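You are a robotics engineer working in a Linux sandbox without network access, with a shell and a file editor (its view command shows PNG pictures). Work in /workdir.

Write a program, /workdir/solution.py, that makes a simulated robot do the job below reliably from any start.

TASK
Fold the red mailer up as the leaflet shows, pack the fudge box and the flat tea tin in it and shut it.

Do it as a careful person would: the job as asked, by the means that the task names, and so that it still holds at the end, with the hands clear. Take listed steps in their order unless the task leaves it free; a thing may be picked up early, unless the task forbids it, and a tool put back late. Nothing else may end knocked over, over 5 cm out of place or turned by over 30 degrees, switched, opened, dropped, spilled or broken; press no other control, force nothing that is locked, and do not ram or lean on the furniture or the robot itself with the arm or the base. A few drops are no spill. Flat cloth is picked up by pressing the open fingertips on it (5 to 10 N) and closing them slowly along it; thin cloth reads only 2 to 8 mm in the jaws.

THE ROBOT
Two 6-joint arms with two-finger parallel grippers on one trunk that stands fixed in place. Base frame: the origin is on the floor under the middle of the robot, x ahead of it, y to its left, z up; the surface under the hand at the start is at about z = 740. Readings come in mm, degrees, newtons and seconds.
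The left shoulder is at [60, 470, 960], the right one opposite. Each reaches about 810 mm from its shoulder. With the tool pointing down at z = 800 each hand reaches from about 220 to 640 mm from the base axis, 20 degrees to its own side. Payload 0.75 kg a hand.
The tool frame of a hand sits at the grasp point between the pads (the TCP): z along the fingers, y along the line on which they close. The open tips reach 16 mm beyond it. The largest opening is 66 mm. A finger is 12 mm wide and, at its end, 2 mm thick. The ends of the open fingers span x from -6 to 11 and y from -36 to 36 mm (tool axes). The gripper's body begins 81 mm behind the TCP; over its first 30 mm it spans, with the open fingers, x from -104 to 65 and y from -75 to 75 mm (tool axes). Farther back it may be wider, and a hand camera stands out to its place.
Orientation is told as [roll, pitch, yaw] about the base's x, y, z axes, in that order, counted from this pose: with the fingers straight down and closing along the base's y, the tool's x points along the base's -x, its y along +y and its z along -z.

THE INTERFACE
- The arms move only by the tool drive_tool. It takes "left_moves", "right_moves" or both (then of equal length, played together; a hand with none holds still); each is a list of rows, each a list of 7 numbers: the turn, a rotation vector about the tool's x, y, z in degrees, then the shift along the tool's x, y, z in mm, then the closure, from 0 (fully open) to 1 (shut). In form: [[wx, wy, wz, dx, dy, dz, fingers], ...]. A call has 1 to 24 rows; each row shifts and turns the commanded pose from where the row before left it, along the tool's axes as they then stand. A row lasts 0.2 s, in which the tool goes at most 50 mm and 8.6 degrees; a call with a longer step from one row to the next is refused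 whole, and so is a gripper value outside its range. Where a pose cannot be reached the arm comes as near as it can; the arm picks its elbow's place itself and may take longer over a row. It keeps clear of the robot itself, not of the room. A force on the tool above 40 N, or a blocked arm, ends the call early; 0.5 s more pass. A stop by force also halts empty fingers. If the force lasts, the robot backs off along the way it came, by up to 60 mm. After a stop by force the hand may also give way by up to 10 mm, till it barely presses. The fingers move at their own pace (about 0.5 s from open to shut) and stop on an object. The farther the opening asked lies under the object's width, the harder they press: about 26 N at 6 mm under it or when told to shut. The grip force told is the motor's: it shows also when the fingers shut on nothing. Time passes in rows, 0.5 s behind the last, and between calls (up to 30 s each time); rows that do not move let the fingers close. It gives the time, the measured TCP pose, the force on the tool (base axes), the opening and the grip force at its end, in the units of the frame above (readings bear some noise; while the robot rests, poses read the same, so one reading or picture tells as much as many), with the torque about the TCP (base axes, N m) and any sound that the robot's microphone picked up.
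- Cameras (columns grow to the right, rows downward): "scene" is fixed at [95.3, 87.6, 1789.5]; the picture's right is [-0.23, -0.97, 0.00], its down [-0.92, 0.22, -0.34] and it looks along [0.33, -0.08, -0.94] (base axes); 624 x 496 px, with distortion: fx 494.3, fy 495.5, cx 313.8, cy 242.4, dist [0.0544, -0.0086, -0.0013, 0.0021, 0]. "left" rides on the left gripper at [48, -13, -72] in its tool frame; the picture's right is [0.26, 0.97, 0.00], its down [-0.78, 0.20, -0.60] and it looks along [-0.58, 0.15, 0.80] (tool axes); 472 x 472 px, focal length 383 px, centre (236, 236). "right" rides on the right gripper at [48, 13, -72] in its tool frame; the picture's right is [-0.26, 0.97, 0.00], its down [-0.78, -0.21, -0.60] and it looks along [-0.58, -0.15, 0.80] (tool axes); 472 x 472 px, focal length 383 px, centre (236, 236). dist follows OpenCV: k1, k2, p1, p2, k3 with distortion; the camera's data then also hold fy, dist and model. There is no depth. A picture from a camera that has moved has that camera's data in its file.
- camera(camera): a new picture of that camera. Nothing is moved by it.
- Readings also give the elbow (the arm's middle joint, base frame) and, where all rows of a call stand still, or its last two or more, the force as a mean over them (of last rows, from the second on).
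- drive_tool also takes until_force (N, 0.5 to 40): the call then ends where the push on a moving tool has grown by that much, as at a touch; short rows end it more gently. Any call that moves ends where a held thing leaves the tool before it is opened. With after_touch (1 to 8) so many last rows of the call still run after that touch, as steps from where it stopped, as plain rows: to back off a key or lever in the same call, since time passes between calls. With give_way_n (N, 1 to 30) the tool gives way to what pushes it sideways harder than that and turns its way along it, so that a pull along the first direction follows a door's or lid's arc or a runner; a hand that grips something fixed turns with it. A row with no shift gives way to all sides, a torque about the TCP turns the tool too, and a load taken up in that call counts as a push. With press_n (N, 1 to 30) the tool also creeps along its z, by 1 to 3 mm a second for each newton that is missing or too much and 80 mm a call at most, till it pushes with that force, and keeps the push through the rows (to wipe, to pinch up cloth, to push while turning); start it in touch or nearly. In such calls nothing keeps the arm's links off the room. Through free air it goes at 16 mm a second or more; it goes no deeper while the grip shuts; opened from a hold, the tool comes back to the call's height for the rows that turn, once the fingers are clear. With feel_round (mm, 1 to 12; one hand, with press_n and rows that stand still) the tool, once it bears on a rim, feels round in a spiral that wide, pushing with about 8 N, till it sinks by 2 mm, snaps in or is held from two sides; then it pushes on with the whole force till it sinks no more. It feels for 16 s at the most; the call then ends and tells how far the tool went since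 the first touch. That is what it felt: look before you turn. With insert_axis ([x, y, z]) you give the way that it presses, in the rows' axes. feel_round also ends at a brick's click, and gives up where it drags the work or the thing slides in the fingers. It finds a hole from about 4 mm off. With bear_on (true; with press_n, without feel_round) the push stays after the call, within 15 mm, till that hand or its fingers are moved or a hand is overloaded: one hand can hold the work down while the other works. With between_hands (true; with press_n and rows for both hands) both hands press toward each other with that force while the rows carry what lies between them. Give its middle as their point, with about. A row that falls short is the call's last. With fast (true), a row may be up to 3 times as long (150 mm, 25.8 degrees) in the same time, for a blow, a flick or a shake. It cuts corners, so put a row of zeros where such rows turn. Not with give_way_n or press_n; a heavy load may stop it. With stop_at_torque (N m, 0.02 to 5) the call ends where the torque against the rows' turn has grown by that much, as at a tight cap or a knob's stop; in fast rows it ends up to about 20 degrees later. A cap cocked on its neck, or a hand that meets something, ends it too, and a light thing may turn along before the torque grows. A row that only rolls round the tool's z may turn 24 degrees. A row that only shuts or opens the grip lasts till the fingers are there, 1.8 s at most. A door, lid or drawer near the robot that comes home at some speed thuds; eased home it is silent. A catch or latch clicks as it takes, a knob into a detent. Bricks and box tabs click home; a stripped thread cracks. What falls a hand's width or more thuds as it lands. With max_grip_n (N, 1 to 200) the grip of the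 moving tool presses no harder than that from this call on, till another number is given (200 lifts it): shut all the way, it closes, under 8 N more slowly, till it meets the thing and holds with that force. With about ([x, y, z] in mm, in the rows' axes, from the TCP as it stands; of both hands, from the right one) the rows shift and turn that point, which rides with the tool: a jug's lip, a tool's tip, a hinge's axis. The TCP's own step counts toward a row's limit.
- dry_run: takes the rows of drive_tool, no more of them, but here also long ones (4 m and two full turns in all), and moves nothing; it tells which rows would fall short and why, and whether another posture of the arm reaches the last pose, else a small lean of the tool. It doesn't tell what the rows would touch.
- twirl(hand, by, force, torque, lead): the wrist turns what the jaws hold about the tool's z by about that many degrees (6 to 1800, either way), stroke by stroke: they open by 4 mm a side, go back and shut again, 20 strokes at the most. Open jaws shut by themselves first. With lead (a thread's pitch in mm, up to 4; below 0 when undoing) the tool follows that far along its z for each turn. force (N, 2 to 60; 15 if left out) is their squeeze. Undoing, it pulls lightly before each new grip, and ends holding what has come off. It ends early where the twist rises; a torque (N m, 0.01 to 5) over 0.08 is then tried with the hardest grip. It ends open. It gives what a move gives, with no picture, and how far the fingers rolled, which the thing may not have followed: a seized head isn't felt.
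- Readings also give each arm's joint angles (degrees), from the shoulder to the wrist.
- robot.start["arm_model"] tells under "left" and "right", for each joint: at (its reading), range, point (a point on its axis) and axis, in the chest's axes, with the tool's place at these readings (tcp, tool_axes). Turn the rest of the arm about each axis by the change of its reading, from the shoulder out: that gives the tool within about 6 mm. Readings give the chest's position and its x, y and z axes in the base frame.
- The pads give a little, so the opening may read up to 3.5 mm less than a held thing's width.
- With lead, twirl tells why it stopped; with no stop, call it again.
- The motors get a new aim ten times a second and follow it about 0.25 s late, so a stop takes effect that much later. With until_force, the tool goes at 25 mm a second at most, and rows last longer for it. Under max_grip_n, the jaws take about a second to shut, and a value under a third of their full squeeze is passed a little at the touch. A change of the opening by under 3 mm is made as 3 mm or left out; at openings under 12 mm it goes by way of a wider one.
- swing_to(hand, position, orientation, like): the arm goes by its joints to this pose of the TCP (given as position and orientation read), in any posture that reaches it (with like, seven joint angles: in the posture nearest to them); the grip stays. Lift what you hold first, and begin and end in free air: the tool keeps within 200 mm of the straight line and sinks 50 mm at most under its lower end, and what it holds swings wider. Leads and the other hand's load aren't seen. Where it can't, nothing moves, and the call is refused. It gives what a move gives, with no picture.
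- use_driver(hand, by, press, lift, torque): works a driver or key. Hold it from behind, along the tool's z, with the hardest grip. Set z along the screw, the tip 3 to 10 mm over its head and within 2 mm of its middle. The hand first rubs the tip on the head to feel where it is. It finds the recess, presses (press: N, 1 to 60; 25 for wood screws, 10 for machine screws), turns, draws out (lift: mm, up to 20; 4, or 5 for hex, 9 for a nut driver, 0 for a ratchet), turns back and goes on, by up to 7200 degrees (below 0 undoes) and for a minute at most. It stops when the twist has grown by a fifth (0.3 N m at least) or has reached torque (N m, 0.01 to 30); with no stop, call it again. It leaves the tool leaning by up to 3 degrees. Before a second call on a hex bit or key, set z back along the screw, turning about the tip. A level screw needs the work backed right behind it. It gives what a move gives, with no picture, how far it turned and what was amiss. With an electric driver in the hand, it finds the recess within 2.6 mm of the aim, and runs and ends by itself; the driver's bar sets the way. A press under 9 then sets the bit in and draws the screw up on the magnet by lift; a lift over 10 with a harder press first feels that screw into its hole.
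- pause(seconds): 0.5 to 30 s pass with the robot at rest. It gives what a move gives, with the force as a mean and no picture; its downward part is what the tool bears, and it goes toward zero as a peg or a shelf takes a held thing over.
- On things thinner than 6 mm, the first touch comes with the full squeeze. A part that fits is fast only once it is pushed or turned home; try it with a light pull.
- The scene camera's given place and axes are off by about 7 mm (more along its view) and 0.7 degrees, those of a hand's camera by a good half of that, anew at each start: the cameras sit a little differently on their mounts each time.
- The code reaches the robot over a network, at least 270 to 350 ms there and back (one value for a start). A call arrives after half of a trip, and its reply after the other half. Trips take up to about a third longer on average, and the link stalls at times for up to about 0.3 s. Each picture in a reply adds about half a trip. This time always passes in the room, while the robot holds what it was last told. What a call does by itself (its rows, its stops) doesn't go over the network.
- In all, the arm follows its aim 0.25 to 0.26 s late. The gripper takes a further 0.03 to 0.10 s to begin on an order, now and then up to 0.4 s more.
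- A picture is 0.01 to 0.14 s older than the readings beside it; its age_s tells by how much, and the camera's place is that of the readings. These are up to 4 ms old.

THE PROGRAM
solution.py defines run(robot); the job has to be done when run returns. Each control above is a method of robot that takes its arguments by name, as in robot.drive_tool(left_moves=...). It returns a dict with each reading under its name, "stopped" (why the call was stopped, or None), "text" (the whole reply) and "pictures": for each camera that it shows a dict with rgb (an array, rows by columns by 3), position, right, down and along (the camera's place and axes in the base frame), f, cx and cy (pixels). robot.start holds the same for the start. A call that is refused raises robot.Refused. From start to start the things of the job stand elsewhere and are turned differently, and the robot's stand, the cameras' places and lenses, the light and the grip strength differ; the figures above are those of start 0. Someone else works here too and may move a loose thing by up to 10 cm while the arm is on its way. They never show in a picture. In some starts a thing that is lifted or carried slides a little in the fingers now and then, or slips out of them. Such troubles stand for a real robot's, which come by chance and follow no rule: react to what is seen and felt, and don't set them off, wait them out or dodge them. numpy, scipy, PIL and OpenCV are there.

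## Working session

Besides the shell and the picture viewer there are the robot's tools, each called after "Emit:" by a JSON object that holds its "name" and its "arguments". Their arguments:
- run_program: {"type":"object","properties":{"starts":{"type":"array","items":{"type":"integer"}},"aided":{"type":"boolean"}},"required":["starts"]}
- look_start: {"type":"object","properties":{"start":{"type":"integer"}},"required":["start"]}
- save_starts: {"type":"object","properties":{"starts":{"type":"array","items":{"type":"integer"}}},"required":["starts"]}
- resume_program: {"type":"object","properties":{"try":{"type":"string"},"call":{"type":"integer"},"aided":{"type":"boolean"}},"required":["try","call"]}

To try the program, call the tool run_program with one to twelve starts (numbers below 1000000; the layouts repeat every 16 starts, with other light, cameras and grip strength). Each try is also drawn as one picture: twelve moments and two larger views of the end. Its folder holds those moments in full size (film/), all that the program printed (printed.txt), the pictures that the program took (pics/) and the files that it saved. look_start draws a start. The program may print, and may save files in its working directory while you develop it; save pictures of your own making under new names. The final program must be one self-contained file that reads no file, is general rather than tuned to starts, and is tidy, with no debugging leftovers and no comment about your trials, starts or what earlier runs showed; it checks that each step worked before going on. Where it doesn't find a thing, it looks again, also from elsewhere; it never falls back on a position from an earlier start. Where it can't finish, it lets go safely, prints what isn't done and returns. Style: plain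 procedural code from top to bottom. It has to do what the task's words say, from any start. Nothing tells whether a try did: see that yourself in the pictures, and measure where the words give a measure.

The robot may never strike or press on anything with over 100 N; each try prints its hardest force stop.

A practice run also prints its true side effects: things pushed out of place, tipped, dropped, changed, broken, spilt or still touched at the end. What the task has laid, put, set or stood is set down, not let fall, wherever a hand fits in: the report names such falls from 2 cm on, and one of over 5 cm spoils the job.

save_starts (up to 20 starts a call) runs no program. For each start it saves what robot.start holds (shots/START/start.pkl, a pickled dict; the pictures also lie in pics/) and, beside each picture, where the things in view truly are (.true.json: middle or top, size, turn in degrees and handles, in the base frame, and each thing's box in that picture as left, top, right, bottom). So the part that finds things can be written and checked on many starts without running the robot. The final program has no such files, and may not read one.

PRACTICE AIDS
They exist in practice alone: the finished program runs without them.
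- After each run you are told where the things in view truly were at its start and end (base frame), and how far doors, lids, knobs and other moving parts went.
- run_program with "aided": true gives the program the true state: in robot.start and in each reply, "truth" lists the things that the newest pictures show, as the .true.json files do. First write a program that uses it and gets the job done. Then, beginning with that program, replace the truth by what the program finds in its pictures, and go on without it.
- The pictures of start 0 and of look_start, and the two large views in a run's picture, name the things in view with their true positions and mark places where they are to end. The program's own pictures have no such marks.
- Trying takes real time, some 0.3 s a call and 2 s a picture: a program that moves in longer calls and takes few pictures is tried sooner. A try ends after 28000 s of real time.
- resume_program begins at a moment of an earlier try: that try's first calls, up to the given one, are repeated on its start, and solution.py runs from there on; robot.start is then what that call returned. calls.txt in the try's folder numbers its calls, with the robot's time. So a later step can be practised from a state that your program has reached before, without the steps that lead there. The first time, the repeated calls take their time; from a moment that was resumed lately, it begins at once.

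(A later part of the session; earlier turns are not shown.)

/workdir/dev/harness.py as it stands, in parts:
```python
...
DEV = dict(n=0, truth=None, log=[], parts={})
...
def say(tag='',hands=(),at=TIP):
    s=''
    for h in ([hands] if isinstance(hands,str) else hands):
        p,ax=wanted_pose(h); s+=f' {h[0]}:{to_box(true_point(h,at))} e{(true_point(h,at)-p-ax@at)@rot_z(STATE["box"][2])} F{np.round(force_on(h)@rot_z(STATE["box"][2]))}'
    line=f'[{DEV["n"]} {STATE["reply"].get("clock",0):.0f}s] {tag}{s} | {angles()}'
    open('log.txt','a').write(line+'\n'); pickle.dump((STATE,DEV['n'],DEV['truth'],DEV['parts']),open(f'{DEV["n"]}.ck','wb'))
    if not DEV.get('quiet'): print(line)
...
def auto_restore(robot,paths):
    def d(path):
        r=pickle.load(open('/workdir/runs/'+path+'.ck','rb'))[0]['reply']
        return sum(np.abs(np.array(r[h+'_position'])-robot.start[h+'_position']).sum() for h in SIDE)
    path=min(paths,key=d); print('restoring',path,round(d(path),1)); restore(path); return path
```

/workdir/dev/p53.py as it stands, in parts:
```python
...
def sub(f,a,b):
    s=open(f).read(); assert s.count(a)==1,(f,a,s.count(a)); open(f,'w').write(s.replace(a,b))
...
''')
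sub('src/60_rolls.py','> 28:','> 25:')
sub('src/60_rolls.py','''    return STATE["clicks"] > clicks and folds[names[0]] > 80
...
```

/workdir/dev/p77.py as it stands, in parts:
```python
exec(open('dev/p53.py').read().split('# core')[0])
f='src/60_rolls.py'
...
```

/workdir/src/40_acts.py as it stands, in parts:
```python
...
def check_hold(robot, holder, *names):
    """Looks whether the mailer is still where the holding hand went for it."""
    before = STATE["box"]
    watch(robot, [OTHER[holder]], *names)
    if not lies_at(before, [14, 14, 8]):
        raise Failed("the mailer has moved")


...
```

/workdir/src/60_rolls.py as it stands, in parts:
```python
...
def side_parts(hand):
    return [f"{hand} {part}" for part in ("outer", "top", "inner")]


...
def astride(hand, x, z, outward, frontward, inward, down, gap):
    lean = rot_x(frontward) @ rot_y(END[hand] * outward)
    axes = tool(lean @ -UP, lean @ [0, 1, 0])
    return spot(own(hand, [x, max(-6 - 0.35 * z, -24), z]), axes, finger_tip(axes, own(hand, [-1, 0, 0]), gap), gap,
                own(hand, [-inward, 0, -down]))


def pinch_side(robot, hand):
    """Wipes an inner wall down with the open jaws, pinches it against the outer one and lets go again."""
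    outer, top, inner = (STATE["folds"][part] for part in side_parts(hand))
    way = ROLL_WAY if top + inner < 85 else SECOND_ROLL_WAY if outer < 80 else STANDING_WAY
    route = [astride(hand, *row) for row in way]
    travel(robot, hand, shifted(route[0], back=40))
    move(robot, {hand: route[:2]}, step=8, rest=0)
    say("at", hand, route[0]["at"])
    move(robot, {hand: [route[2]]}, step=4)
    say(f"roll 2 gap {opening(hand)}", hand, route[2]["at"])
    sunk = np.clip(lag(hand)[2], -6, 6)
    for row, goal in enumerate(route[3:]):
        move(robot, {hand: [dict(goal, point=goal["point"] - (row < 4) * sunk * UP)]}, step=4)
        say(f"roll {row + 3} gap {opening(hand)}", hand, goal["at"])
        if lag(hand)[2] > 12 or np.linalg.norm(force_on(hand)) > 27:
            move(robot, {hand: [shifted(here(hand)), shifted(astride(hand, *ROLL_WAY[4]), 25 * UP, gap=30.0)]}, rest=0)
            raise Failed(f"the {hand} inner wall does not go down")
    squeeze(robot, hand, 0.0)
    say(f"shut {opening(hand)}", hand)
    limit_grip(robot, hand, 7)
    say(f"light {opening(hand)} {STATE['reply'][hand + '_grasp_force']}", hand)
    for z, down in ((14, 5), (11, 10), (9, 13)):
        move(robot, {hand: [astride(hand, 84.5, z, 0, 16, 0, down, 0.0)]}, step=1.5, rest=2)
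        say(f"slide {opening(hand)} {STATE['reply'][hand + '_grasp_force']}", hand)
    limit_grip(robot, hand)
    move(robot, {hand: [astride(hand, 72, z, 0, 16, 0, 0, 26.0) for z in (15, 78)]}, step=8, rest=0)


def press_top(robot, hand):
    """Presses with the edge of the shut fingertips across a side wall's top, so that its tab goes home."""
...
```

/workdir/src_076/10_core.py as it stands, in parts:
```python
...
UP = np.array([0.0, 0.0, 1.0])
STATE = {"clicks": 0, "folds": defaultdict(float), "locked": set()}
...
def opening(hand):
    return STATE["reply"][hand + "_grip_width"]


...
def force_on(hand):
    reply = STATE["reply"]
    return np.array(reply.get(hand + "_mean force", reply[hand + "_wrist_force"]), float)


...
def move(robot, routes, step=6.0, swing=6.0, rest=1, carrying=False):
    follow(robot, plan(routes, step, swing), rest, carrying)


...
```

```bash
cd /workdir; cat > dev/p81.py <<'EOF'
exec(open('dev/p53.py').read().split('# core')[0])
f='src/60_rolls.py'
sub(f,"ROLL_WAY if top + inner < 85 else","ROLL_WAY if top + inner < 62 else")
sub(f,'''        move(robot, {hand: [dict(goal, point=goal["point"] - (row < 4) * sunk * UP)]}, step=4)
        say(f"roll {row + 3} gap {opening(hand)}", hand, goal["at"])
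''','''        goal = dict(goal, point=goal["point"] - (row < 7) * sunk * UP)
        move(robot, {hand: [goal]}, step=4)
        say(f"roll {row} gap {opening(hand)}", hand, goal["at"])
        if row in (6, 7) and np.linalg.norm(force_on(hand)) > 17:  # the fingertip has wedged in the crease
            move(robot, {hand: [astride(hand, 74, 64 - sunk, 27, 1, 0, 0, 17.5)]}, step=2)
            move(robot, {hand: [goal]}, step=4)
            say(f"hopped {row}", hand, goal["at"])
''')
sub(f,"for row, goal in enumerate(route[3:]):","for row, goal in enumerate(route[3:], 3):")
EOF
python3 dev/p81.py
cat > dev/e.py <<'EOF'
def main(robot):
    path=auto_restore(robot,['078_start68/389','078_start74/417','078_start72/370']); hand='left'; holder='right'; names=side_parts(hand)
    DEV['terse']=1
    check_hold(robot,holder); c=STATE['clicks']
    pinch_side(robot,hand); press_top(robot,hand); say(f'clicks {STATE["clicks"]-c}')
EOF
dev/b.sh dev/e.py
```

```text
built
```

Emit:
{"name": "resume_program", "arguments": {"try": "078_start68", "call": 389, "aided": true}}

```text
start 68: the program ran to its end; ended at 1188 s after 24 calls; force stops 0; side effects: gift mailer front is still touched; picture: runs/081_start68/film.png
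truly, at the start (base frame, mm): red mailer middle [342.0, 28.0, 741.0], turned -88.0 degrees; fudge box middle [316.0, 317.0, 748.0], turned 43.0 degrees; red mailer inside top [346.0, 28.0, 743.0], turned -88.0 degrees; flat tea tin middle [387.0, -285.0, 748.0], turned -154.0 degrees; red mailer left outer wall middle [338.0, 145.0, 741.0], turned to -0.0 degrees (shut 90.0, open 0.0); red mailer left wall top middle [337.0, 177.0, 741.0], turned to -0.0 degrees (shut 90.0, open 0.0); red mailer left front ear middle [259.0, 132.0, 741.0], turned to -0.0 degrees (shut 90.0, open 0.0); red mailer left inner wall middle [336.0, 209.0, 741.0], turned to -0.0 degrees (shut 90.0, open 0.0); red mailer left back ear middle [417.0, 138.0, 741.0], turned to 0.0 degrees (shut 90.0, open 0.0); red mailer front wall middle [262.0, 25.0, 741.0], turned to 0.0 degrees (shut 90.0, open 0.0); red mailer back wall middle [423.0, 30.0, 741.0], turned to -0.0 degrees (shut 90.0, open 0.0); red mailer left lid wing middle [498.0, 131.0, 741.0], turned to 0.0 degrees (shut 90.0, open 0.0); red mailer lid middle [502.0, 33.0, 741.0], turned to -0.0 degrees (shut 90.0, open 0.0); red mailer right front ear middle [267.0, -83.0, 741.0], turned to -0.0 degrees (shut 90.0, open 0.0); red mailer right outer wall middle [346.0, -90.0, 741.0], turned to -0.0 degrees (shut 90.0, open 0.0); red mailer right wall top middle [347.0, -122.0, 741.0], turned to -0.0 degrees (shut 90.0, open 0.0)
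truly, at the end (base frame, mm): red mailer middle [382.0, -1.0, 742.0], turned -90.0 degrees; fudge box middle [325.0, 385.0, 748.0], turned 56.0 degrees; red mailer inside top [386.0, -1.0, 743.0], turned -90.0 degrees; flat tea tin middle [383.0, -387.0, 748.0], turned -169.0 degrees; red mailer front wall middle [330.0, -1.0, 770.0], turned to 90.0 degrees (shut 90.0, open 0.0); red mailer right wall top middle [381.0, -86.0, 799.0], turned to 94.4 degrees (shut 90.0, open 0.0); red mailer right inner wall middle [381.0, -82.0, 771.0], turned to 84.9 degrees (shut 90.0, open 0.0); red mailer right outer wall middle [381.0, -89.0, 771.0], turned to 89.5 degrees (shut 90.0, open 0.0); red mailer left lid wing middle [434.0, 97.0, 850.0], turned to 0.0 degrees (shut 90.0, open 0.0); red mailer left wall top middle [382.0, 84.0, 799.0], turned to 95.0 degrees (shut 90.0, open 0.0); red mailer right back ear middle [411.0, -86.0, 769.0], turned to 89.4 degrees (shut 90.0, open 0.0); red mailer left inner wall middle [382.0, 81.0, 771.0], turned to 84.3 degrees (shut 90.0, open 0.0); red mailer left outer wall middle [382.0, 88.0, 771.0], turned to 89.5 degrees (shut 90.0, open 0.0); red mailer lid middle [434.0, -1.0, 850.0], turned to 0.2 degrees (shut 90.0, open 0.0); red mailer tuck flap middle [435.0, -1.0, 925.0], turned to -0.0 degrees (shut 90.0, open 0.0); red mailer back wall middle [433.0, -1.0, 771.0], turned to 89.3 degrees (shut 90.0, open 0.0)
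truly, parts that move: red mailer left outer wall turns from 90 (shut) to 0 (open) degrees: -0 at the start, -0 to 90.8 on the way, 89.5 at the end; red mailer left wall top turns from 90 (shut) to 0 (open) degrees: -0 at the start, -0 to 99 on the way, 95 at the end; red mailer left front ear turns from 90 (shut) to 0 (open) degrees: -0 at the start, -0 to 90 on the way, 89.4 at the end; red mailer left inner wall turns from 90 (shut) to 0 (open) degrees: -0 at the start, -0 to 110.1 on the way, 84.3 at the end; red mailer left back ear turns from 90 (shut) to 0 (open) degrees: 0 at the start, 0 to 90 on the way, 89.4 at the end; red mailer front wall turns from 90 (shut) to 0 (open) degrees: 0 at the start, 0 to 90 on the way, 90 at the end; red mailer back wall turns from 90 (shut) to 0 (open) degrees: -0 at the start, -0 to 89.3 on the way, 89.3 at the end; red mailer left lid wing turns from 90 (shut) to 0 (open) degrees: 0 at the start, 0 to 0 on the way, 0 at the end
restoring 078_start68/389 0.7
   ~~ 391 agree 0.84 box [379.6  -3.1 -89.4] err [ 0.1 -0.6 -0.2] Ltop=43(54) Lin=39(29)
[394 1149s] at l:[-79.9 -23.   61.5] e[ 0.1  1.  -1.5] F[-4. -3.  2.] | B=89 F=89 Lin=32 Lout=79 Ltop=79 box 380 -1 741 yaw -89 tilt 0
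[395 1152s] roll 2 gap 49.3 l:[-44.3 -23.3  63.1] e[ 1.7  0.7 -1.9] F[-5. -2.  1.] | B=89 F=89 Lin=32 Ltop=61 box 380 -1 742 yaw -89 tilt 0
[396 1154s] roll 3 gap 28.1 l:[-65.3 -23.8  65.8] e[0.7 0.2 0.1] F[ 2.  1. -2.] | B=89 F=90 Lin=31 Ltop=59 box 382 -2 743 yaw -90 tilt 1
   !! 397 stopped in row 3 (left hand): the held thing left the tool; the commanded pose is now the measured one
[398 1158s] roll 4 gap 13.3 l:[-78.5 -23.   60.4] e[-1.5  1.  -1.3] F[-3. -1.  6.] | B=89 F=90 Lin=39 box 381 -2 741 yaw -90 tilt 0
[399 1159s] roll 5 gap 17.1 l:[-75.5 -26.5  49.2] e[-1.  -2.5 -6.5] F[2. 0. 3.] | B=89 F=90 Lin=58 box 381 -1 742 yaw -90 tilt 0
[400 1161s] roll 6 gap 17.4 l:[-75.  -26.6  42.8] e[-0.5 -4.1 -5.9] F[2. 1. 6.] | B=89 F=90 Lin=62 Ltop=98 box 381 -1 741 yaw -90 tilt 0
[401 1163s] roll 7 gap 23.8 l:[-69.5 -21.2  28.2] e[-0.5 -3.6 -4.8] F[-2. -3.  3.] | B=89 F=90 Lin=62 Ltop=98 box 381 -1 741 yaw -90 tilt 0
[402 1165s] roll 8 gap 25.2 l:[-64.8 -12.5  18.1] e[ 0.2 -0.9  2.1] F[-9. -7.  9.] | B=89 F=90 Lin=62 Ltop=98 box 381 -1 741 yaw -90 tilt 0
[403 1167s] roll 9 gap 8.4 l:[-84.6 -11.8  19. ] e[-0.1 -0.2  3. ] F[ 1. -0.  4.] | B=89 F=90 Lin=110 Ltop=70 box 381 -1 741 yaw -90 tilt 0
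[404 1168s] shut 8.4 l:[-84.6 -11.8  19.1] e[-0.1 -0.2  3.1] F[2. 1. 1.] | B=89 F=90 Lin=110 Ltop=70 box 381 -1 741 yaw -90 tilt 0
[405 1170s] light 8.4 20.8 l:[-84.7 -11.8  19.1] e[-0.2 -0.2  3.1] F[2. 1. 0.] | B=89 F=90 Lin=110 Ltop=70 box 381 -1 741 yaw -90 tilt 0
[406 1172s] slide 8.4 20.4 l:[-84.5 -11.5  18.9] e[-0.  -0.6  4.9] F[-7. -7. 19.] | B=89 F=90 Lin=109 Ltop=71 box 381 -1 741 yaw -90 tilt 0
[407 1173s] slide 8.4 20.4 l:[-84.5 -10.9  18.1] e[-0.  -1.1  7.1] F[-9. -8. 27.] | B=89 F=90 Lin=104 Ltop=76 box 381 -1 741 yaw -90 tilt 0
[408 1175s] slide 8.4 20.7 l:[-84.4 -10.6  17.7] e[ 0.1 -1.5  8.7] F[-11.  -9.  32.] | B=89 F=90 Lin=101 Ltop=79 box 381 -1 741 yaw -90 tilt 0
   ## 409 {'heard': 'click'}
[411 1183s] above l:[-83.9  -7.6  67.1] e[-2.9 -1.6 -4.9] F[-1. -1.  2.] | F=90 Lin=97 Ltop=82 box 382 -1 742 yaw -90 tilt 0
[412 1185s] pressed l:[-81.5  -5.6  60.9] e[-0.5  0.4 -1.1] F[ 5.  1. 26.] | F=90 box 382 -1 741 yaw -90 tilt 0
[413 1188s] clicks 1 | F=90 box 382 -1 742 yaw -90 tilt 0
```

```bash
cd /workdir; cat dev/b.sh; cat > dev/final.py <<'EOF'
import glob,re,ast
text=''.join(open(f).read() for f in sorted(glob.glob('/workdir/src/*.py')))
text=''.join(l for l in text.splitlines(True) if not re.match(r'\s+say(_plain|_fit)?\(',l))
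assert 'say' not in re.findall(r'\w+',text)
ast.parse(text)
open('/workdir/solution.py','w').write(text)
print(len(text.splitlines()),'lines; longest',sorted(len(l) for l in text.splitlines())[-8:])
tree=ast.parse(text)
names=[n.id for n in ast.walk(tree) if isinstance(n,ast.Name) and isinstance(n.ctx,ast.Load)]
for n in tree.body:
    for d in ([n.name] if isinstance(n,(ast.FunctionDef,ast.ClassDef)) else [t.id for a in getattr(n,'targets',[]) for t in ast.walk(a) if isinstance(t,ast.Name)]):
        if d not in names: print('unused',d)
    if isinstance(n,ast.FunctionDef):
        used={m.id for m in ast.walk(n) if isinstance(m,ast.Name) and isinstance(m.ctx,ast.Load)}
        for m in ast.walk(n):
            v=m.id if isinstance(m,ast.Name) and isinstance(m.ctx,ast.Store) else m.arg if isinstance(m,ast.arg) else None
            if v and v!='_' and v not in used: print('unused local',n.name,v)
EOF
python3 dev/final.py; python3 -m pyflakes solution.py 2>&1 | head; cat src/20_blank.py src/30_model.py
```

```text
#!/bin/bash
cd /workdir; cat src/*.py dev/harness.py "$@" > solution.py; python3 -m py_compile solution.py && echo built
1894 lines; longest [129, 130, 131, 132, 132, 133, 133, 135]
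unused local true_pose axes0
unused local true_pose axes
unused run
python3.13: No module named pyflakes


# ---------------------------------------------------------------- pictures

def camera_axes(picture):
    u, _, v = np.linalg.svd(np.column_stack([picture["right"], picture["down"], picture["along"]]))
    return u @ v


def look(robot, name):
    """A new picture, with the camera's place and axes as calibrated."""
    picture = dict(robot.camera(camera=name)["pictures"][name], name=name)
    if name == "scene":
        picture["place"], picture["axes"] = STATE.get("scene", (picture["position"], camera_axes(picture)))
    else:
        p, axes = true_pose(name)
        picture.update(place=p + axes @ STATE[name]["lens"], axes=axes @ STATE[name]["view"], joints=read_joints(name))
    return picture


def search(robot, what, find):
    """Looks for a thing with each camera in turn, with the arms out of the way and then from farther in."""
    for posture in (PARKED, PARKED, WATCHING):
        for hand in SIDE:
            if np.abs(STATE[hand]["want"] - posture).max() > 15:
                travel_to(robot, hand, posture, 66.0)
        for camera in ("scene", *SIDE):
            found = find(look(robot, camera))
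            if found is not None:
                return found
    raise Failed(f"the {what} is not to be seen")


def project(picture, points):
    d = (np.asarray(points, float) - picture["place"]) @ picture["axes"]
    depth = np.maximum(d[..., 2], 1.0)
    x, y = d[..., 0] / depth, d[..., 1] / depth
    if "dist" in picture:
        k1, k2, p1, p2, k3 = picture["dist"]
        r = x * x + y * y
        gain = 1 + r * (k1 + r * (k2 + r * k3))
        x, y = x * gain + 2 * p1 * x * y + p2 * (r + 2 * x * x), y * gain + p1 * (r + 2 * y * y) + 2 * p2 * x * y
    return np.stack([picture["cx"] + picture["f"] * x, picture["cy"] + picture.get("fy", picture["f"]) * y], -1)


def sight_lines(picture, pixels):
    """Directions to pixels, in the camera's own axes."""
    if not len(pixels):
        return np.zeros((0, 3))
    matrix = np.array([[picture["f"], 0, picture["cx"]], [0, picture.get("fy", picture["f"]), picture["cy"]], [0, 0, 1]])
    xy = cv2.undistortPoints(np.array(pixels, float).reshape(-1, 1, 2), matrix, np.array(picture.get("dist", np.zeros(5))))
    return np.c_[xy[:, 0], np.ones(len(xy))]


def on_level(place, axes, lines, height):
    """Where lines of sight meet a level plane, and how far away that is."""
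    w = lines @ axes.T
    reach = (height - place[2]) / np.minimum(w[:, 2], -0.05)
    return place + reach[:, None] * w, reach


def sample(image, pixels):
    return map_coordinates(image, [pixels[..., 1], pixels[..., 0]], order=1, mode="nearest")


def redness(rgb):
    """How red each pixel is, whatever the light, and how bright."""
    a = gaussian_filter(rgb.astype(np.float32), (0.7, 0.7, 0))
    return (a[..., 0] - a[..., 1]) / (a.sum(-1) + 30), a.mean(-1)


def mask_edge(mask, shortest, step):
    """Pixels on the border of a mask, with their outward normals."""
    contours, _ = cv2.findContours(mask, cv2.RETR_LIST, cv2.CHAIN_APPROX_NONE)
    points = np.vstack([c[:, 0] for c in contours if len(c) > shortest] + [np.zeros((0, 2))])[::step]
    points = points[np.all((points > 6) & (points < np.array(mask.shape[::-1]) - 7), axis=1)]
    down, right = np.gradient(gaussian_filter(mask.astype(np.float32), 2))
    normals = -np.c_[sample(right, points), sample(down, points)]
    return points, normals / (np.linalg.norm(normals, axis=1)[:, None] + 1e-9)


def sharpen(image, points, normals):
    """Moves edge pixels to where the image falls most steeply along their normals."""
    t = np.arange(-3, 3.01, 0.25)
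    fall = np.maximum(-np.diff(sample(image, points[:, None] + t[:, None] * normals[:, None]), axis=1), 0) ** 2
    return points + normals * ((fall * (t[1:] - 0.125)).sum(1) / (fall.sum(1) + 1e-9))[:, None]


def red_edge(picture, step=3):
    """Lines of sight to where red card borders on the table."""
    rgb = picture["rgb"]
    red, bright = redness(rgb)
    mask = cv2.morphologyEx((red > 0.2).astype(np.uint8), cv2.MORPH_OPEN, np.ones((3, 3)))
    points, normals = mask_edge(mask, 25, step)
    outside = points + (4 if picture["name"] == "scene" else 8) * normals
    good = (sample(bright, outside) > 0.75 * sample(bright, points - 4 * normals)) & (sample(red, outside) < 0.17)
    excess = gaussian_filter(rgb[..., 0].astype(np.float32) - rgb[..., 1], 0.7)
    return sight_lines(picture, sharpen(excess, points[good], normals[good]))


# ---------------------------------------------------------------- the flat blank
# The mailer's own frame has its origin under the middle of the base, x along
# the base's long side and y towards the lid.

CARD = 3.0
HALF_OUTLINE = np.array(
    [(10 * sin(a), -109.8 + 10 * cos(a)) for a in range(0, 91, 18)]
    + [(85, -109.8), (85, -107.5), (108, -105.9), (131.8, -91.8), (131.8, -56), (129, -54.5), (86, -54.5), (86, -53),
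       (146.5, -53), (146.5, -48.5), (153, -48.5), (208.7, -45.6), (208.7, 45.6), (153, 48.5), (146.5, 48.5),
       (146.5, 53), (86, 53), (86, 54.5), (129, 54.5), (131.8, 56), (131.8, 91.8), (108, 105.9), (85, 107.5),
       (85, 109.8), (77.3, 109.8), (77.3, 112), (90, 115.3), (100.8, 122.3), (112.6, 134.4), (125.6, 153.8),
       (125.6, 185.3), (77.3, 202.3), (77.3, 209), (72.2, 209)]
    + [(51.2 + 21 * cos(a), 240 + 21 * sin(a)) for a in range(0, 91, 18)])
OUTLINE = np.vstack([HALF_OUTLINE, HALF_OUTLINE[::-1] * [-1, 1]])


def distance_map():
    """Signed distance from the blank's outline, in quarter millimetre cells."""
    inside = np.zeros((480 * 4, 560 * 4), np.uint8)
    slots = [np.array([(79, -11), (83.8, -11), (83.8, 11), (79, 11)]) * [s, 1] for s in (1, -1)]
    for polygon, value in ((OUTLINE, 1), (slots[0], 0), (slots[1], 0)):
        cv2.fillPoly(inside, [np.round((polygon + [280, 170]) * 64).astype(np.int32)], value, shift=4)
    return (cv2.distanceTransform(1 - inside, cv2.DIST_L2, 0) - cv2.distanceTransform(inside, cv2.DIST_L2, 0)) / 4


OUTLINE_DISTANCE = distance_map()


def to_room(points, box=None):
    x, y, yaw = STATE["box"] if box is None else box
    return np.asarray(points, float) @ rot_z(yaw).T + [x, y, TABLE]


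def to_box(points, box=None):
    x, y, yaw = STATE["box"] if box is None else box
    return (np.asarray(points, float) - [x, y, TABLE]) @ rot_z(yaw)


def outline_misfit(box, place, axes, lines):
    """How far edge points lie off the flat blank's outline, in about pixels."""
    points, reach = on_level(place, axes, lines, TABLE + CARD)
    return sample(OUTLINE_DISTANCE, (to_box(points, box)[:, :2] + [280, 170]) * 4) * 380 / reach


def table_view(picture, height, cell):
    """The picture laid onto a level plane, with the places of its cells; rows run along y, columns along x."""
    x, y = np.meshgrid(np.arange(-150, 950, cell), np.arange(-700, 700, cell))
    pixels = project(picture, np.stack([x, y, np.full(x.shape, height)], -1)).astype(np.float32)
    return cv2.remap(np.ascontiguousarray(picture["rgb"]), pixels[..., 0], pixels[..., 1], cv2.INTER_LINEAR), x, y


def find_blank(picture):
    """Place and turn of the flat blank in a picture, or None."""
    view, x, y = table_view(picture, TABLE + CARD, 4.0)
    red, _ = redness(view)
    wood = (view[..., 0].astype(float) > 1.25 * view[..., 2] + 8) & (red < 0.17)
    evidence = ((red > 0.2) * 1.0 - wood).astype(np.float32)
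    best = (0.0, None)
    for yaw in range(-180, 180, 4):
        shape = np.zeros((141, 141), np.float32)
        cv2.fillPoly(shape, [np.round((OUTLINE @ rot_z(yaw)[:2, :2].T / 4 + 70) * 16).astype(np.int32)], 1, shift=4)
        _, score, _, (column, row) = cv2.minMaxLoc(cv2.matchTemplate(evidence, shape, cv2.TM_CCORR))
        if score / shape.sum() > best[0]:
            best = score / shape.sum(), np.array([x[0, column + 70], y[row + 70, 0], yaw], float)
    if best[0] < 0.45:
        return None
    lines = red_edge(picture, 1)
    return fit(lambda box: outline_misfit(box, picture["place"], picture["axes"], lines), best[1], [20, 20, 10], [2, 0.4])


# ---------------------------------------------------------------- calibration

HAND_CORNERS = np.array([[3, 36, 16], [3, -36, 16], [0, 75, -81], [0, -75, -81], [0, 59, -50], [0, -59, -50],
                         [-104, 25, -85], [-104, -25, -85], [65, 0, -85]])


def own_fingers(pictures):
    """Pixels on the border of the hand's own open fingers, which stay put in all of its pictures, and their area."""
    image = gaussian_filter(np.percentile([p["rgb"][..., 0] for p in pictures], 80, axis=0).astype(np.float32), 0.7)
    mask = cv2.morphologyEx((image < 0.55 * np.median(image[60:300, 150:320])).astype(np.uint8), cv2.MORPH_OPEN,
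                            np.ones((3, 3)))
    points, normals = mask_edge(mask, 300, 3)
    near_tips = points[:, 1] < 330
    return sharpen(-image, points[near_tips], normals[near_tips]), cv2.dilate(mask, np.ones((5, 5))) > 0


def finger_misfit(picture, lens, view, pixels):
    misfit = np.full(len(pixels), 1e3)
    for s in (1, -1):
        corners = np.array([[26, 55.5 * s, -44], [8.1, 34.1 * s, 16], [8.1, 33.1 * s, 16], [-2.1, 33.1 * s, 16],
                            [-20, 38 * s, -44]])
        seen = project(dict(picture, place=lens, axes=view), corners)
        for a, b in zip(seen, seen[1:]):
            off = pixels - a - np.clip((pixels - a) @ (b - a) / ((b - a) @ (b - a)), 0, 1)[:, None] * (b - a)
            signed = np.linalg.norm(off, axis=1) * np.sign(s * (off @ [(b - a)[1], -(b - a)[0]]))
            misfit = np.where(np.abs(signed) < np.abs(misfit), signed, misfit)
    return misfit


def in_free_air(hand, line, floor):
    """Whether a hand stays above `floor`, off the robot's platform and short of the leaflet along a joint path."""
    for q in line:
        p, axes = forward(hand, q)
        corners = p + HAND_CORNERS @ axes.T
        if corners[:, 2].min() < floor or corners[:, 0].max() > 570 or np.any((corners[:, 0] < 215) & (corners[:, 2] < 870)):
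            return False
    return True


def calibration_postures(hand, count):
    """Postures, as unlike each other as can be, from which a hand's camera sees much of the blank."""
    dice, postures = np.random.default_rng(0), []
    for _ in range(4000):
        target = to_room([dice.uniform(-90, 90), dice.uniform(-30, 130), 0])
        out, lean = unit((target - shoulder(hand)) * [1, 1, 0]), dice.uniform(0, 55)
        axes = frame(rot_z(dice.uniform(-70, 70)) @ out * sin(lean) - cos(lean) * UP, rot_z(dice.uniform(-100, 100)) @ -out)
        gaze = axes @ STATE[hand]["view"] @ unit([0, -0.2, 1])
        q = inverse(hand, target - gaze * dice.uniform(250, 380) - axes @ STATE[hand]["lens"], axes)
        if gaze[2] < -0.78 and within_limits(q, 8) and q[4] > 15 and abs(q[3]) < 80 and q[2] > 40 and in_free_air(hand, [q], 820):
            postures.append(q)
    chosen, scale = postures[:1], np.array([10, 12, 15, 25, 15, 60])
    while len(chosen) < count:
        chosen.append(max(postures, key=lambda q: min(np.linalg.norm((q - c) / scale) for c in chosen)))
    order = [STATE[hand]["want"]]
    while chosen:
        chosen.sort(key=lambda q: -np.abs(q - order[-1]).max())
        q = chosen.pop()
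        if in_free_air(hand, joint_line(hand, order[-1], q), 790):
            order.append(q)
    return order[1:]


def fit_calibration(scene, views, box):
    """Joint offsets, camera mounts and the blank's place that make all pictures agree; and the misfit left."""
    edges = {hand: [red_edge(p, 8) for p in views[hand]] for hand in SIDE}
    fingers = {hand: own_fingers(views[hand]) for hand in SIDE}
    scene_lines = red_edge(scene, 2)
    scene_lines = scene_lines[np.abs(outline_misfit(box, scene["place"], scene["axes"], scene_lines)) < 3]
    spread = np.r_[np.tile([0.7, 0.4, 0.4, 3, 2, 3, 6, 6, 6, 0.4, 0.4, 0.4], 2), 7, 7, 12, 0.8, 0.8, 0.8, 50, 50, 10]

    def unpack(x):
        arms = {hand: dict(offset=v[:6], lens=STATE[hand]["lens"] + v[6:9], view=turn(v[9:]) @ STATE[hand]["view"],
                           fingers=fingers[hand][1]) for hand, v in zip(SIDE, x[:24].reshape(2, 12))}
        return arms, (scene["place"] + x[24:27], turn(x[27:30]) @ scene["axes"]), box + x[30:]

    def misfits(x):
        arms, camera, blank = unpack(x)
        parts = [2 * outline_misfit(blank, *camera, scene_lines)]
        for hand, arm in arms.items():
            parts.append(finger_misfit(views[hand][0], arm["lens"], arm["view"], fingers[hand][0]))
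            for picture, lines in zip(views[hand], edges[hand]):
                p, axes = forward(hand, picture["joints"] + arm["offset"])
                parts.append(outline_misfit(blank, p + axes @ arm["lens"], axes @ arm["view"], lines))
        return parts

    x = fit(lambda x: np.concatenate(misfits(x)), np.zeros(len(spread)), spread, [15, 6, 2, 0.7], 6)
    return unpack(x), [np.median(np.abs(part)) for part in misfits(x) if len(part) > 15]


def calibrate(robot):
    """Uses the flat blank as a target to find where the joints and cameras truly are."""
    for _ in range(4):
        STATE["box"] = search(robot, "flat mailer", find_blank)
        scene, views = look(robot, "scene"), {hand: [] for hand in SIDE}
        for hand in SIDE:
            for q in calibration_postures(hand, 7):
                swing_joints(robot, {hand: [q]}, gap=66.0)
                views[hand].append(look(robot, hand))
            swing_joints(robot, {hand: [PARKED]})
        box = search(robot, "flat mailer", find_blank)
        say_plain("blank", STATE["box"], box)
        if np.abs(wrap(STATE["box"] - box)).max() < 1.5:
            (arms, camera, box), misfit = fit_calibration(scene, views, box)
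            say_plain("misfit", np.round(misfit, 2))
            if np.percentile(misfit, 80) < 1.3:
                STATE.update(scene=camera, box=box)
                for hand in SIDE:
                    STATE[hand].update(arms[hand], want=STATE[hand]["want"] + arms[hand]["offset"])
                return
    raise Failed("the hands' pictures of the flat mailer do not agree with each other")


# ---------------------------------------------------------------- the mailer's panels

END = {"left": -1, "right": 1}  # the end of the base, along its x, that each hand works on


def mirrored(half):
    return half + [(-x, y) for x, y in half[::-1]]


def panel_table():
    """For each panel: the panel that it hangs on, the way out from that, the crease's place and the outline."""
    ear = [(85, 54.5), (129, 54.5), (131.8, 56), (131.8, 91.8), (108, 105.9), (85, 107.5)]
    wing = [(77.3, 112), (90, 115.3), (100.8, 122.3), (112.6, 134.4), (125.6, 153.8), (125.6, 185.3), (77.3, 202.3)]
    tuck = [(72.2, 209)] + [(51.2 + 21 * cos(a), 240 + 21 * sin(a)) for a in (0, 30, 60, 90)]
    table = {"base": (None, (0, 0), 0, mirrored([(88, -51.5), (88, 51.5)])),
             "front": ("base", (0, -1), 51.5, mirrored([(85, -51.5), (85, -109.8)])),
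             "back": ("base", (0, 1), 51.5, mirrored([(85, 51.5), (85, 110)])),
             "lid": ("back", (0, 1), 110, mirrored([(77.3, 110), (77.3, 209)])),
             "tuck": ("lid", (0, 1), 209, mirrored(tuck))}
    for side, s in END.items():
        for name, parent, outline in (
                ("front ear", "front", [(x, -y) for x, y in ear]), ("back ear", "back", ear), ("wing", "lid", wing),
                ("outer", "base", [(88, -53), (146.5, -53), (146.5, 53), (88, 53)]),
                ("top", side + " outer", [(146.5, -48.5), (153, -48.5), (153, 48.5), (146.5, 48.5)]),
                ("inner", side + " top", [(153, -48.5), (208.7, -45.6), (208.7, 45.6), (153, 48.5)])):
            table[f"{side} {name}"] = parent, (s, 0), outline[0][0], [(s * x, y) for x, y in outline]
    return {name: (parent, np.array([*out, 0.0]), crease, np.array([(x, y, CARD / 2) for x, y in outline]))
            for name, (parent, out, crease, outline) in table.items()}


PANELS = panel_table()


def panel_poses(folds):
    """Axes and origin that take each panel from the flat blank to where the folds put it."""
    poses = {"base": (np.eye(3), np.zeros(3))}
    for name, (parent, out, crease, _) in list(PANELS.items())[1:]:
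        angle, pivot = folds.get(name, 0.0), out * crease + UP * CARD / 2
        bend = rot_x(out[1] * angle) if out[1] else rot_y(-out[0] * angle)
        axes, origin = poses[parent]
        poses[name] = axes @ bend, origin + axes @ (pivot - bend @ pivot)
    return poses
```

```bash
cd /workdir; sed -n 1,120p src/35_survey.py; cat src/55_ears.py src/80_lid.py
```

```text
def slab(name):
    """A panel as a solid: its bounding planes (normal and place), which of them are red, and points along its edges."""
    _, out, _, outline = PANELS[name]
    creases = [-out] + [way for parent, way, _, _ in PANELS.values() if parent == name]
    planes, red, edges = [[0, 0, 1, CARD], [0, 0, -1, 0]], [True, True], []
    for a, b in zip(outline, np.roll(outline, 1, 0)):
        normal = unit(np.cross(b - a, UP))
        normal *= np.sign(normal @ (a - outline.mean(0)))
        planes.append([*normal, normal @ a])
        red.append(any(normal @ way > 0.999 for way in creases))
        count = int(np.linalg.norm(b - a) / 7) + 1
        edges += [[a + k * (b - a) + face * CARD * UP, unit(b - a)]
                  for k in (np.arange(count) + 0.5) / count for face in (-0.5, 0.5)]
    return np.array(planes), np.array(red), np.array(edges)


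SLABS = {name: slab(name) for name in PANELS}
FOLDS = list(PANELS)[1:]


def room_poses(box, folds):
    return {name: (rot_z(box[2]) @ axes, to_room(origin, box)) for name, (axes, origin) in panel_poses(folds).items()}


def trace(place, rays, poses, behind=None):
    """For rays from a camera: how near the first panel is that they meet (0 for none), and whether it is red there."""
    near, red = (np.zeros(len(rays)), np.zeros(len(rays), bool)) if behind is None else map(np.copy, behind)
    for name, (axes, origin) in poses.items():
        planes, painted, _ = SLABS[name]
        normals = planes[:, :3] @ axes.T
        gaps = planes[:, 3] + normals @ (origin - place)
        nearness = (normals / gaps[:, None]).astype(np.float32) @ rays.T.astype(np.float32)
        entry = nearness[gaps < 0].min(0)
        hit = np.flatnonzero((entry > near) & (entry > nearness[gaps > 0].max(0)))
        near[hit], red[hit] = entry[hit], painted[gaps < 0][nearness[:, hit][gaps < 0].argmin(0)]
    return near, red


def rays_through(picture, pixels):
    return sight_lines(picture, pixels) @ picture["axes"].T


def weigh_colours(picture):
    """Adds to a picture its redness, where it is dark grey like the arms, and how much each pixel speaks for card."""
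    rgb = gaussian_filter(picture["rgb"].astype(np.float32), (0.7, 0.7, 0))
    red, bright = redness(picture["rgb"])
    grey = rgb[..., 0] < 1.25 * rgb[..., 2] + 8
    arm = (bright < np.where(grey, 0.6, 0.3) * np.median(bright[~grey])) & (red < 0.2)
    if picture["name"] in SIDE:
        arm |= STATE[picture["name"]]["fingers"]
    picture.update(red=red, arm=arm.astype(np.float32), card=np.clip((red - 0.2) / 0.06, -1, 1) * ~grey * ~arm)


def search_place(scene, box, folds, reach=160, turns=range(-40, 41, 4)):
    """The place and turn, near the given ones, where the mailer covers the most red and the least wood."""
    cells = np.stack(np.meshgrid(*[np.arange(-300 - reach, 301 + reach, 4.0)] * 2), -1)
    points = np.dstack([cells + box[:2], np.full(cells.shape[:2], TABLE + CARD)])
    view = sample(scene["card"], project(scene, points)).astype(np.float32)
    rays = points[reach // 4:-reach // 4, reach // 4:-reach // 4].reshape(-1, 3) - scene["place"]
    found = []
    for change in turns:
        shape = trace(scene["place"], rays, room_poses(box + change * UP, folds))[1].reshape(151, 151)
        _, score, _, corner = cv2.minMaxLoc(cv2.matchTemplate(view, shape.astype(np.float32), cv2.TM_CCORR))
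        found.append((score, *(4 * np.array(corner) - reach), change))
    return box + max(found)[1:]


def hangs_on(name, others):
    return name is not None and (name in others or hangs_on(PANELS[name][0], others))


def search_fold(pictures, box, folds, name):
    """The folds with one panel, or a whole side wall, at the angle that fits the pictures best."""
    options = [{name: a} for a in range(-30, {"lid": 91, "tuck": 121}.get(name, 151), 3)]
    if name.endswith("outer"):
        options = [{name: a, name.replace("outer", "top"): b, name.replace("outer", "inner"): b}
                   for a in range(0, 91, 10) for b in range(0, 91, 6)]
    moving = [other for other in FOLDS if hangs_on(other, [name])]
    poses = room_poses(box, folds)
    options = [{}] + options
    tried = [{other: pose for other, pose in room_poses(box, {**folds, **option}).items() if other in moving} for option in options]
    corners = np.array([np.vstack([PANELS[other][3] @ axes.T + origin for other, (axes, origin) in t.items()]) for t in tried])
    scores = np.where(corners[..., 2].min(1) < TABLE - 6, -np.inf, 0.0)
    for picture in pictures:
        step, seen = 1 if picture["name"] == "scene" else 2, project(picture, corners).reshape(-1, 2)
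        low, high = np.clip([seen.min(0), seen.max(0)], 0, np.array(picture["card"].shape[::-1]) - 1).astype(int)
        pixels = np.mgrid[low[0]:high[0] + 1:step, low[1]:high[1] + 1:step].reshape(2, -1).T
        rays, card = rays_through(picture, pixels), picture["card"][pixels[:, 1], pixels[:, 0]]
        rest = trace(picture["place"], rays, {other: pose for other, pose in poses.items() if other not in moving})
        for k in np.flatnonzero(np.isfinite(scores)):
            scores[k] += card[trace(picture["place"], rays, tried[k], rest)[1]].sum()
    scores += [25 * (not option) + 10 * (not any(option.values())) for option in options]
    return {**folds, **options[np.argmax(scores)]}


def edge_points(poses):
    return np.vstack([SLABS[name][2] @ axes.T + [origin, np.zeros(3)] for name, (axes, origin) in poses.items()])


def match_edges(picture, poses, reach):
    """Edge points of the model where red should end in a picture, their normals, and where it does end (or nan)."""
    points, ways = edge_points(poses).transpose(1, 0, 2)
    pixels = project(picture, points)
    along = project(picture, points + ways) - pixels
    normals = along[:, ::-1] * [1, -1] / np.linalg.norm(along, axis=1)[:, None]
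    (near, red), (near_too, red_too) = [trace(picture["place"], rays_through(picture, pixels + side * 0.3 * normals), poses)
                                        for side in (-1, 1)]
    depth = (points - picture["place"]) @ picture["axes"][:, 2]
    framed = np.all((pixels > 3) & (pixels < np.array(picture["red"].shape[::-1]) - 4), axis=1)
    chosen = np.flatnonzero((red != red_too) & (np.maximum(near, near_too) * (depth - 6) < 1) & framed
                            & (sample(picture["arm"], pixels) < 0.5))
    pixels, normals = pixels[chosen], normals[chosen] * np.where(red[chosen], 1, -1)[:, None]
    t = np.arange(-reach - 2, reach + 2.1, 0.5)
    lines = pixels[:, None] + t[:, None] * normals[:, None]
    red, arm = np.minimum(sample(picture["red"], lines), 0.36), sample(picture["arm"], lines)
    fall = (red[:, 1:-7] - red[:, 7:-1]) * (red[:, 1:-7] > 0.2) * (np.maximum(arm[:, 8:], arm[:, 4:-4]) < 0.5)
    best = np.argmax(fall * (1 - 0.5 * (t[4:-4] / reach) ** 2), axis=1)
    found = sharpen(picture["red"], lines[np.arange(len(best)), best + 4], normals)


# ---------------------------------------------------------------- ears

# Rows of an ear's angle and the tool's lean at it.
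EAR_LEANS = {"front": [(-30, 50, -6, 35), (30, 50, -12, 35), (75, 50, -9, 46), (120, 49, -1, 62), (158, 49, 7, 77)],
             "back": [(-30, 48, 30, 146), (30, 46, 19, 128), (75, 46, 4, 110), (120, 47, -8, 93), (158, 48, -18, 77)]}


def lean_at(table, angle):
    columns = np.array(table, float).T
    return [np.interp(angle, columns[0], column) for column in columns[1:]]


def ear_push(hand, wall, angle, force=0.0):
    """The shut fingertips low on the outside of an ear, where they cannot bend its wall back."""
    name = f"{hand} {wall} ear"
    _, out, face = crease(name, {wall: 90, name: angle})
    axes = leaning(hand, *lean_at(EAR_LEANS[wall], angle))
    clear = CARD / 2 + np.abs(along_box(face) @ axes) @ [5, 1.5, 0]
    point = own(hand, [85, 52.5 * PANELS[wall][1][1], np.interp(angle, [30, 158], [14, 9.5])]) + 36 * out - clear * face
    return spot(point, axes, gap=0.0, push=force * face)


def fold_ear(robot, hand, wall, top=158.0):
    """Pushes an ear round until it nearly lies along its wall, so that it springs back to about square."""
    name = f"{hand} {wall} ear"
    start = ear_push(hand, wall, -30)
    travel(robot, hand, shifted(start, 20 * UP, 70), [0, 0, 0, -90, -50, -40])
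    move(robot, {hand: [start]}, step=10, rest=0)
    STATE["folds"][name] = top
    move(robot, {hand: [ear_push(hand, wall, a, np.interp(a, [0, 90], [0, 3])) for a in np.linspace(-30, top, 21)[1:]]},
         step=7, rest=2)
    say(f"{wall} {top}", hand)
    back = [ear_push(hand, wall, a) for a in np.linspace(top, 72, 8)[1:]]
    STATE["folds"][name] = 87.0
    move(robot, {hand: back + [shifted(back[-1], back=90)]}, step=12, swing=8, rest=0)


def fold_ears(robot, hand):
    names = {wall: f"{hand} {wall} ear" for wall in ("front", "back")}
    place_tray(robot)
    hold_down(robot, OTHER[hand], [30, -6, CARD], (16, -30, 90))
    say("hold", OTHER[hand])
    check_hold(robot, OTHER[hand])
    for wall, name in names.items():
        if STATE["folds"][name] < 72:
            fold_ear(robot, hand, wall)
    lift_off(robot, [OTHER[hand]], 90)
    watch(robot, SIDE, *names.values())
    return all(STATE["folds"][name] >= 72 for name in names.values())


# ---------------------------------------------------------------- the lid

FROM_THE_SIDE = [0, 0, 0, -90, -50, 50]


def tuck_grip(hand, angle, lid=0.0, gap=None):
    """The jaws on the tuck flap's end, coming from the side."""
    pivot, way, _ = crease("tuck", {"back": 90, "lid": lid, "tuck": angle})
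    inward = own(hand, [-1, 0, 0])
    return spot(pivot + own(hand, [52, 0, 0]) + 24 * way, tool(inward * cos(12) - way * sin(12), -way), gap=gap)


def grip_tuck(robot, hand):
    grip = tuck_grip(hand, STATE["folds"]["tuck"], STATE["folds"]["lid"], 36.0)
    travel(robot, hand, shifted(grip, back=70), FROM_THE_SIDE)
    move(robot, {hand: [grip]}, step=8)
    squeeze(robot, hand, 0.0)
    say(f"grip {opening(hand)}", hand)
    check_grip(hand, "tuck flap")


def crease_tuck(robot, hand, top=112.0):
    """Bends the tuck flap over, so that it springs back to about half way."""
    folds = STATE["folds"]
    grip_tuck(robot, hand)
    move(robot, {hand: [tuck_grip(hand, a) for a in np.linspace(folds["tuck"], top, 13)[1:]]}, swing=7, rest=2)
    say("tuck", hand)
    folds.update(tuck=56.0, lid=-2.0)
    grip = tuck_grip(hand, 66, gap=24.0)
    move(robot, {hand: [tuck_grip(hand, a) for a in np.linspace(top, 66, 5)[1:]] + [grip]}, swing=7, rest=2)
    move(robot, {hand: [shifted(grip, back=70)]}, step=10, rest=0)
    say("free", hand)


def reopen_lid(robot, hand):
    """Bends a lid that hangs forward back by its tuck flap, so that it springs to about upright."""
    folds = STATE["folds"]
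    hold_tray(robot, OTHER[hand])
    grip_tuck(robot, hand)
    way = np.r_[np.linspace(folds["lid"], -32, 15)[1:], np.linspace(-32, 0, 6)[1:]]
    move(robot, {hand: [tuck_grip(hand, folds["tuck"], lid) for lid in way]}, step=6, swing=5, rest=0)
    say("opened", hand)
    folds["lid"] = 2.0
    grip = tuck_grip(hand, folds["tuck"], gap=24.0)
    move(robot, {hand: [grip]}, rest=2)
    move(robot, {hand: [shifted(grip, back=70)]}, step=10, rest=0)
    lift_off(robot, [OTHER[hand]])
    watch(robot, SIDE, "lid", "tuck")


def wing_grip(hand, angle, gap=None):
    pivot, out, _ = crease(f"{hand} wing", {"back": 90, f"{hand} wing": angle})
    return spot([*pivot[:2], 114] + 20 * out, leaning(hand, 62, -angle, -angle), gap=gap)


def crease_wing(robot, hand, top=88.0):
    """Twists a wing in the jaws, which breaks its crease without pushing the mailer about."""
    name = f"{hand} wing"
    grip = wing_grip(hand, STATE["folds"][name], 36.0)
    travel(robot, hand, shifted(grip, back=70), FROM_THE_SIDE)
    move(robot, {hand: [grip]}, step=8)
    squeeze(robot, hand, 0.0)
    say(f"grip {opening(hand)}", hand)
    check_grip(hand, name)
    move(robot, {hand: [wing_grip(hand, a) for a in np.linspace(STATE["folds"][name], top, 13)[1:]]}, swing=5, rest=2)
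    say("wing", hand)
    STATE["folds"][name] = 44.0
    grip = wing_grip(hand, 45, 24.0)
    move(robot, {hand: [wing_grip(hand, a) for a in np.linspace(top, 45, 7)[1:]] + [grip]}, swing=5, rest=2)
    move(robot, {hand: [shifted(grip, back=55)]}, step=8, rest=0)


# Rows of a wing's angle, the tool's lean at it and the opening.
WING_WAY = [(10, 54, 12, 24), (65, 54, 6, 36), (100, 54, 0, 36), (135, 54, 0, 32),
            (150, 54, 0, 20), (164, 54, 0, 11)]


def at_wing(hand, angle, force=0.0):
    """The front fingertip on the outside of a wing, low down, where it has little hold on the lid."""
    _, out, face = crease(f"{hand} wing", {"back": 90, f"{hand} wing": angle})
    *lean, gap = lean_at(WING_WAY, angle)
    axes = leaning(hand, *lean, 0)
    clear = CARD / 2 + np.abs(along_box(face) @ axes) @ [5, 1.5 * (angle < 90), 0]
    point = own(hand, [77.3, 52, 87]) + 27 * out - clear * face
    return spot(point, axes, finger_tip(axes, [0, -1, 0], gap), gap, force * face)


def pinch_wing(robot, hand):
    """Pushes a wing round and pinches it against the lid, so that it springs back to about square."""
    name = f"{hand} wing"
    start = at_wing(hand, 10)
    move(robot, {hand: [shifted(start, back=70), start]}, step=10, swing=8, rest=0)
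    STATE["folds"][name] = 161.0
    move(robot, {hand: [at_wing(hand, a, np.interp(a, [30, 65, 110], [0, 3, 2])) for a in np.linspace(10, 135, 16)[1:]]}, step=7)
    move(robot, {hand: [at_wing(hand, 150), at_wing(hand, 164)]}, step=4, rest=2)
    say(f"pinch {opening(hand)}", hand)
    back = [at_wing(hand, a) for a in (135, 115, 100)]
    STATE["folds"][name] = 88.0
    move(robot, {hand: back + [shifted(back[-1], own(hand, [14, 0, 0])), shifted(back[-1], own(hand, [14, 0, 0]), 80)]},
         step=10, rest=0)


def fold_flaps(robot, hand):
    """Folds the lid's wing at one end, and the tuck flap if that is still straight."""
    folds, name = STATE["folds"], f"{hand} wing"
    place_tray(robot)
    hold_tray(robot, OTHER[hand])
    if folds["tuck"] < 42:
        crease_tuck(robot, hand)
    if folds[name] < 30:
        crease_wing(robot, hand)
    else:
        travel(robot, hand, shifted(at_wing(hand, 10), back=70), FROM_THE_SIDE)
    if folds[name] < 82:
        pinch_wing(robot, hand)
    lift_off(robot, [OTHER[hand]])
    watch(robot, SIDE, "tuck", name)
    return folds["tuck"] >= 42 and folds[name] >= 82


# Rows of the lid's angle, the tuck flap's angle and the tool's lean to the front.
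SHUTTING_WAY = [(0, 38, -10), (2, 62, -12), (10, 84, -12), (24, 98, -6), (38, 110, 0), (48, 117, 5), (56, 118, 9),
                (63, 115, 11), (69, 110, 12)]


def over_lid(hand, lid, lean):
    turned = rot_x(lean) @ rot_y(END[hand] * np.interp(lid, [0, 50], [26, 10]))
    return tool(turned @ -UP, turned @ own(hand, [-1, 0, 0]))


def round_corner(hand, lid, tuck, lean):
    """The front fingertip on the tuck flap and, across the crease from it, the back one on the lid."""
    folds = {"back": 90, "lid": lid, "tuck": tuck}
    (pivot, way, face), lid_face = crease("tuck", folds), crease("lid", folds)[2]
    axes, front = over_lid(hand, lid, lean), 26 * way - face * CARD / 2
    gap = (front @ lid_face + CARD / 2) / (-lid_face @ [0, cos(lean), sin(lean)]) + np.interp(lid, [2, 24], [14, 0])
    return spot(pivot + own(hand, [14, 0, 0]) + front, axes, finger_tip(axes, [0, -1, 0], gap), gap,
                [0, np.interp(lid, [24, 48, 60, 69], [0, 4, 4, 1]), -np.interp(lid, [10, 30, 56, 69], [3, 6, 6, 3])])


def on_lid(hand, lid, radius, force):
    """The back one of the wide open fingers on the lid; the front one passes outside the front wall."""
    pivot, way, face = crease("lid", {"back": 90, "lid": lid})
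    axes = over_lid(hand, lid, 12)
    point = pivot + own(hand, [14, 0, 0]) + radius * way - face * CARD / 2
    return spot(point, axes, finger_tip(axes, [0, 1, 0], 64), 64.0, force * face)


def shut_lid(robot, hand):
    """Brings the lid down with the tuck flap bent in, so that the flap slips in behind the front wall."""
    folds = STATE["folds"]
    if folds["lid"] > 15:
        reopen_lid(robot, hand)
    place_tray(robot)
    hold_tray(robot, OTHER[hand])
    route = [round_corner(hand, *row) for row in SHUTTING_WAY]
    travel(robot, hand, shifted(route[0], 30 * UP))
    for row, goal in zip(SHUTTING_WAY, route):
        folds.update(lid=row[0], tuck=row[1])
        move(robot, {hand: [goal]}, step=4)
        say(f"shut {row} {goal['gap']:.0f} {opening(hand)}", hand, goal["at"])
    for row in ((69, 55, 3), (80, 60, 4), (90, 64, 6)):
        folds.update(lid=row[0], tuck=90.0)
        goal = on_lid(hand, *row)
        move(robot, {hand: [goal]}, step=3)
        say(f"press {row}", hand, goal["at"])
    lift_off(robot, [hand], 110)
    lift_off(robot, [OTHER[hand]])
    watch(robot, SIDE, "lid", "tuck")
    return folds["lid"] > 84
```

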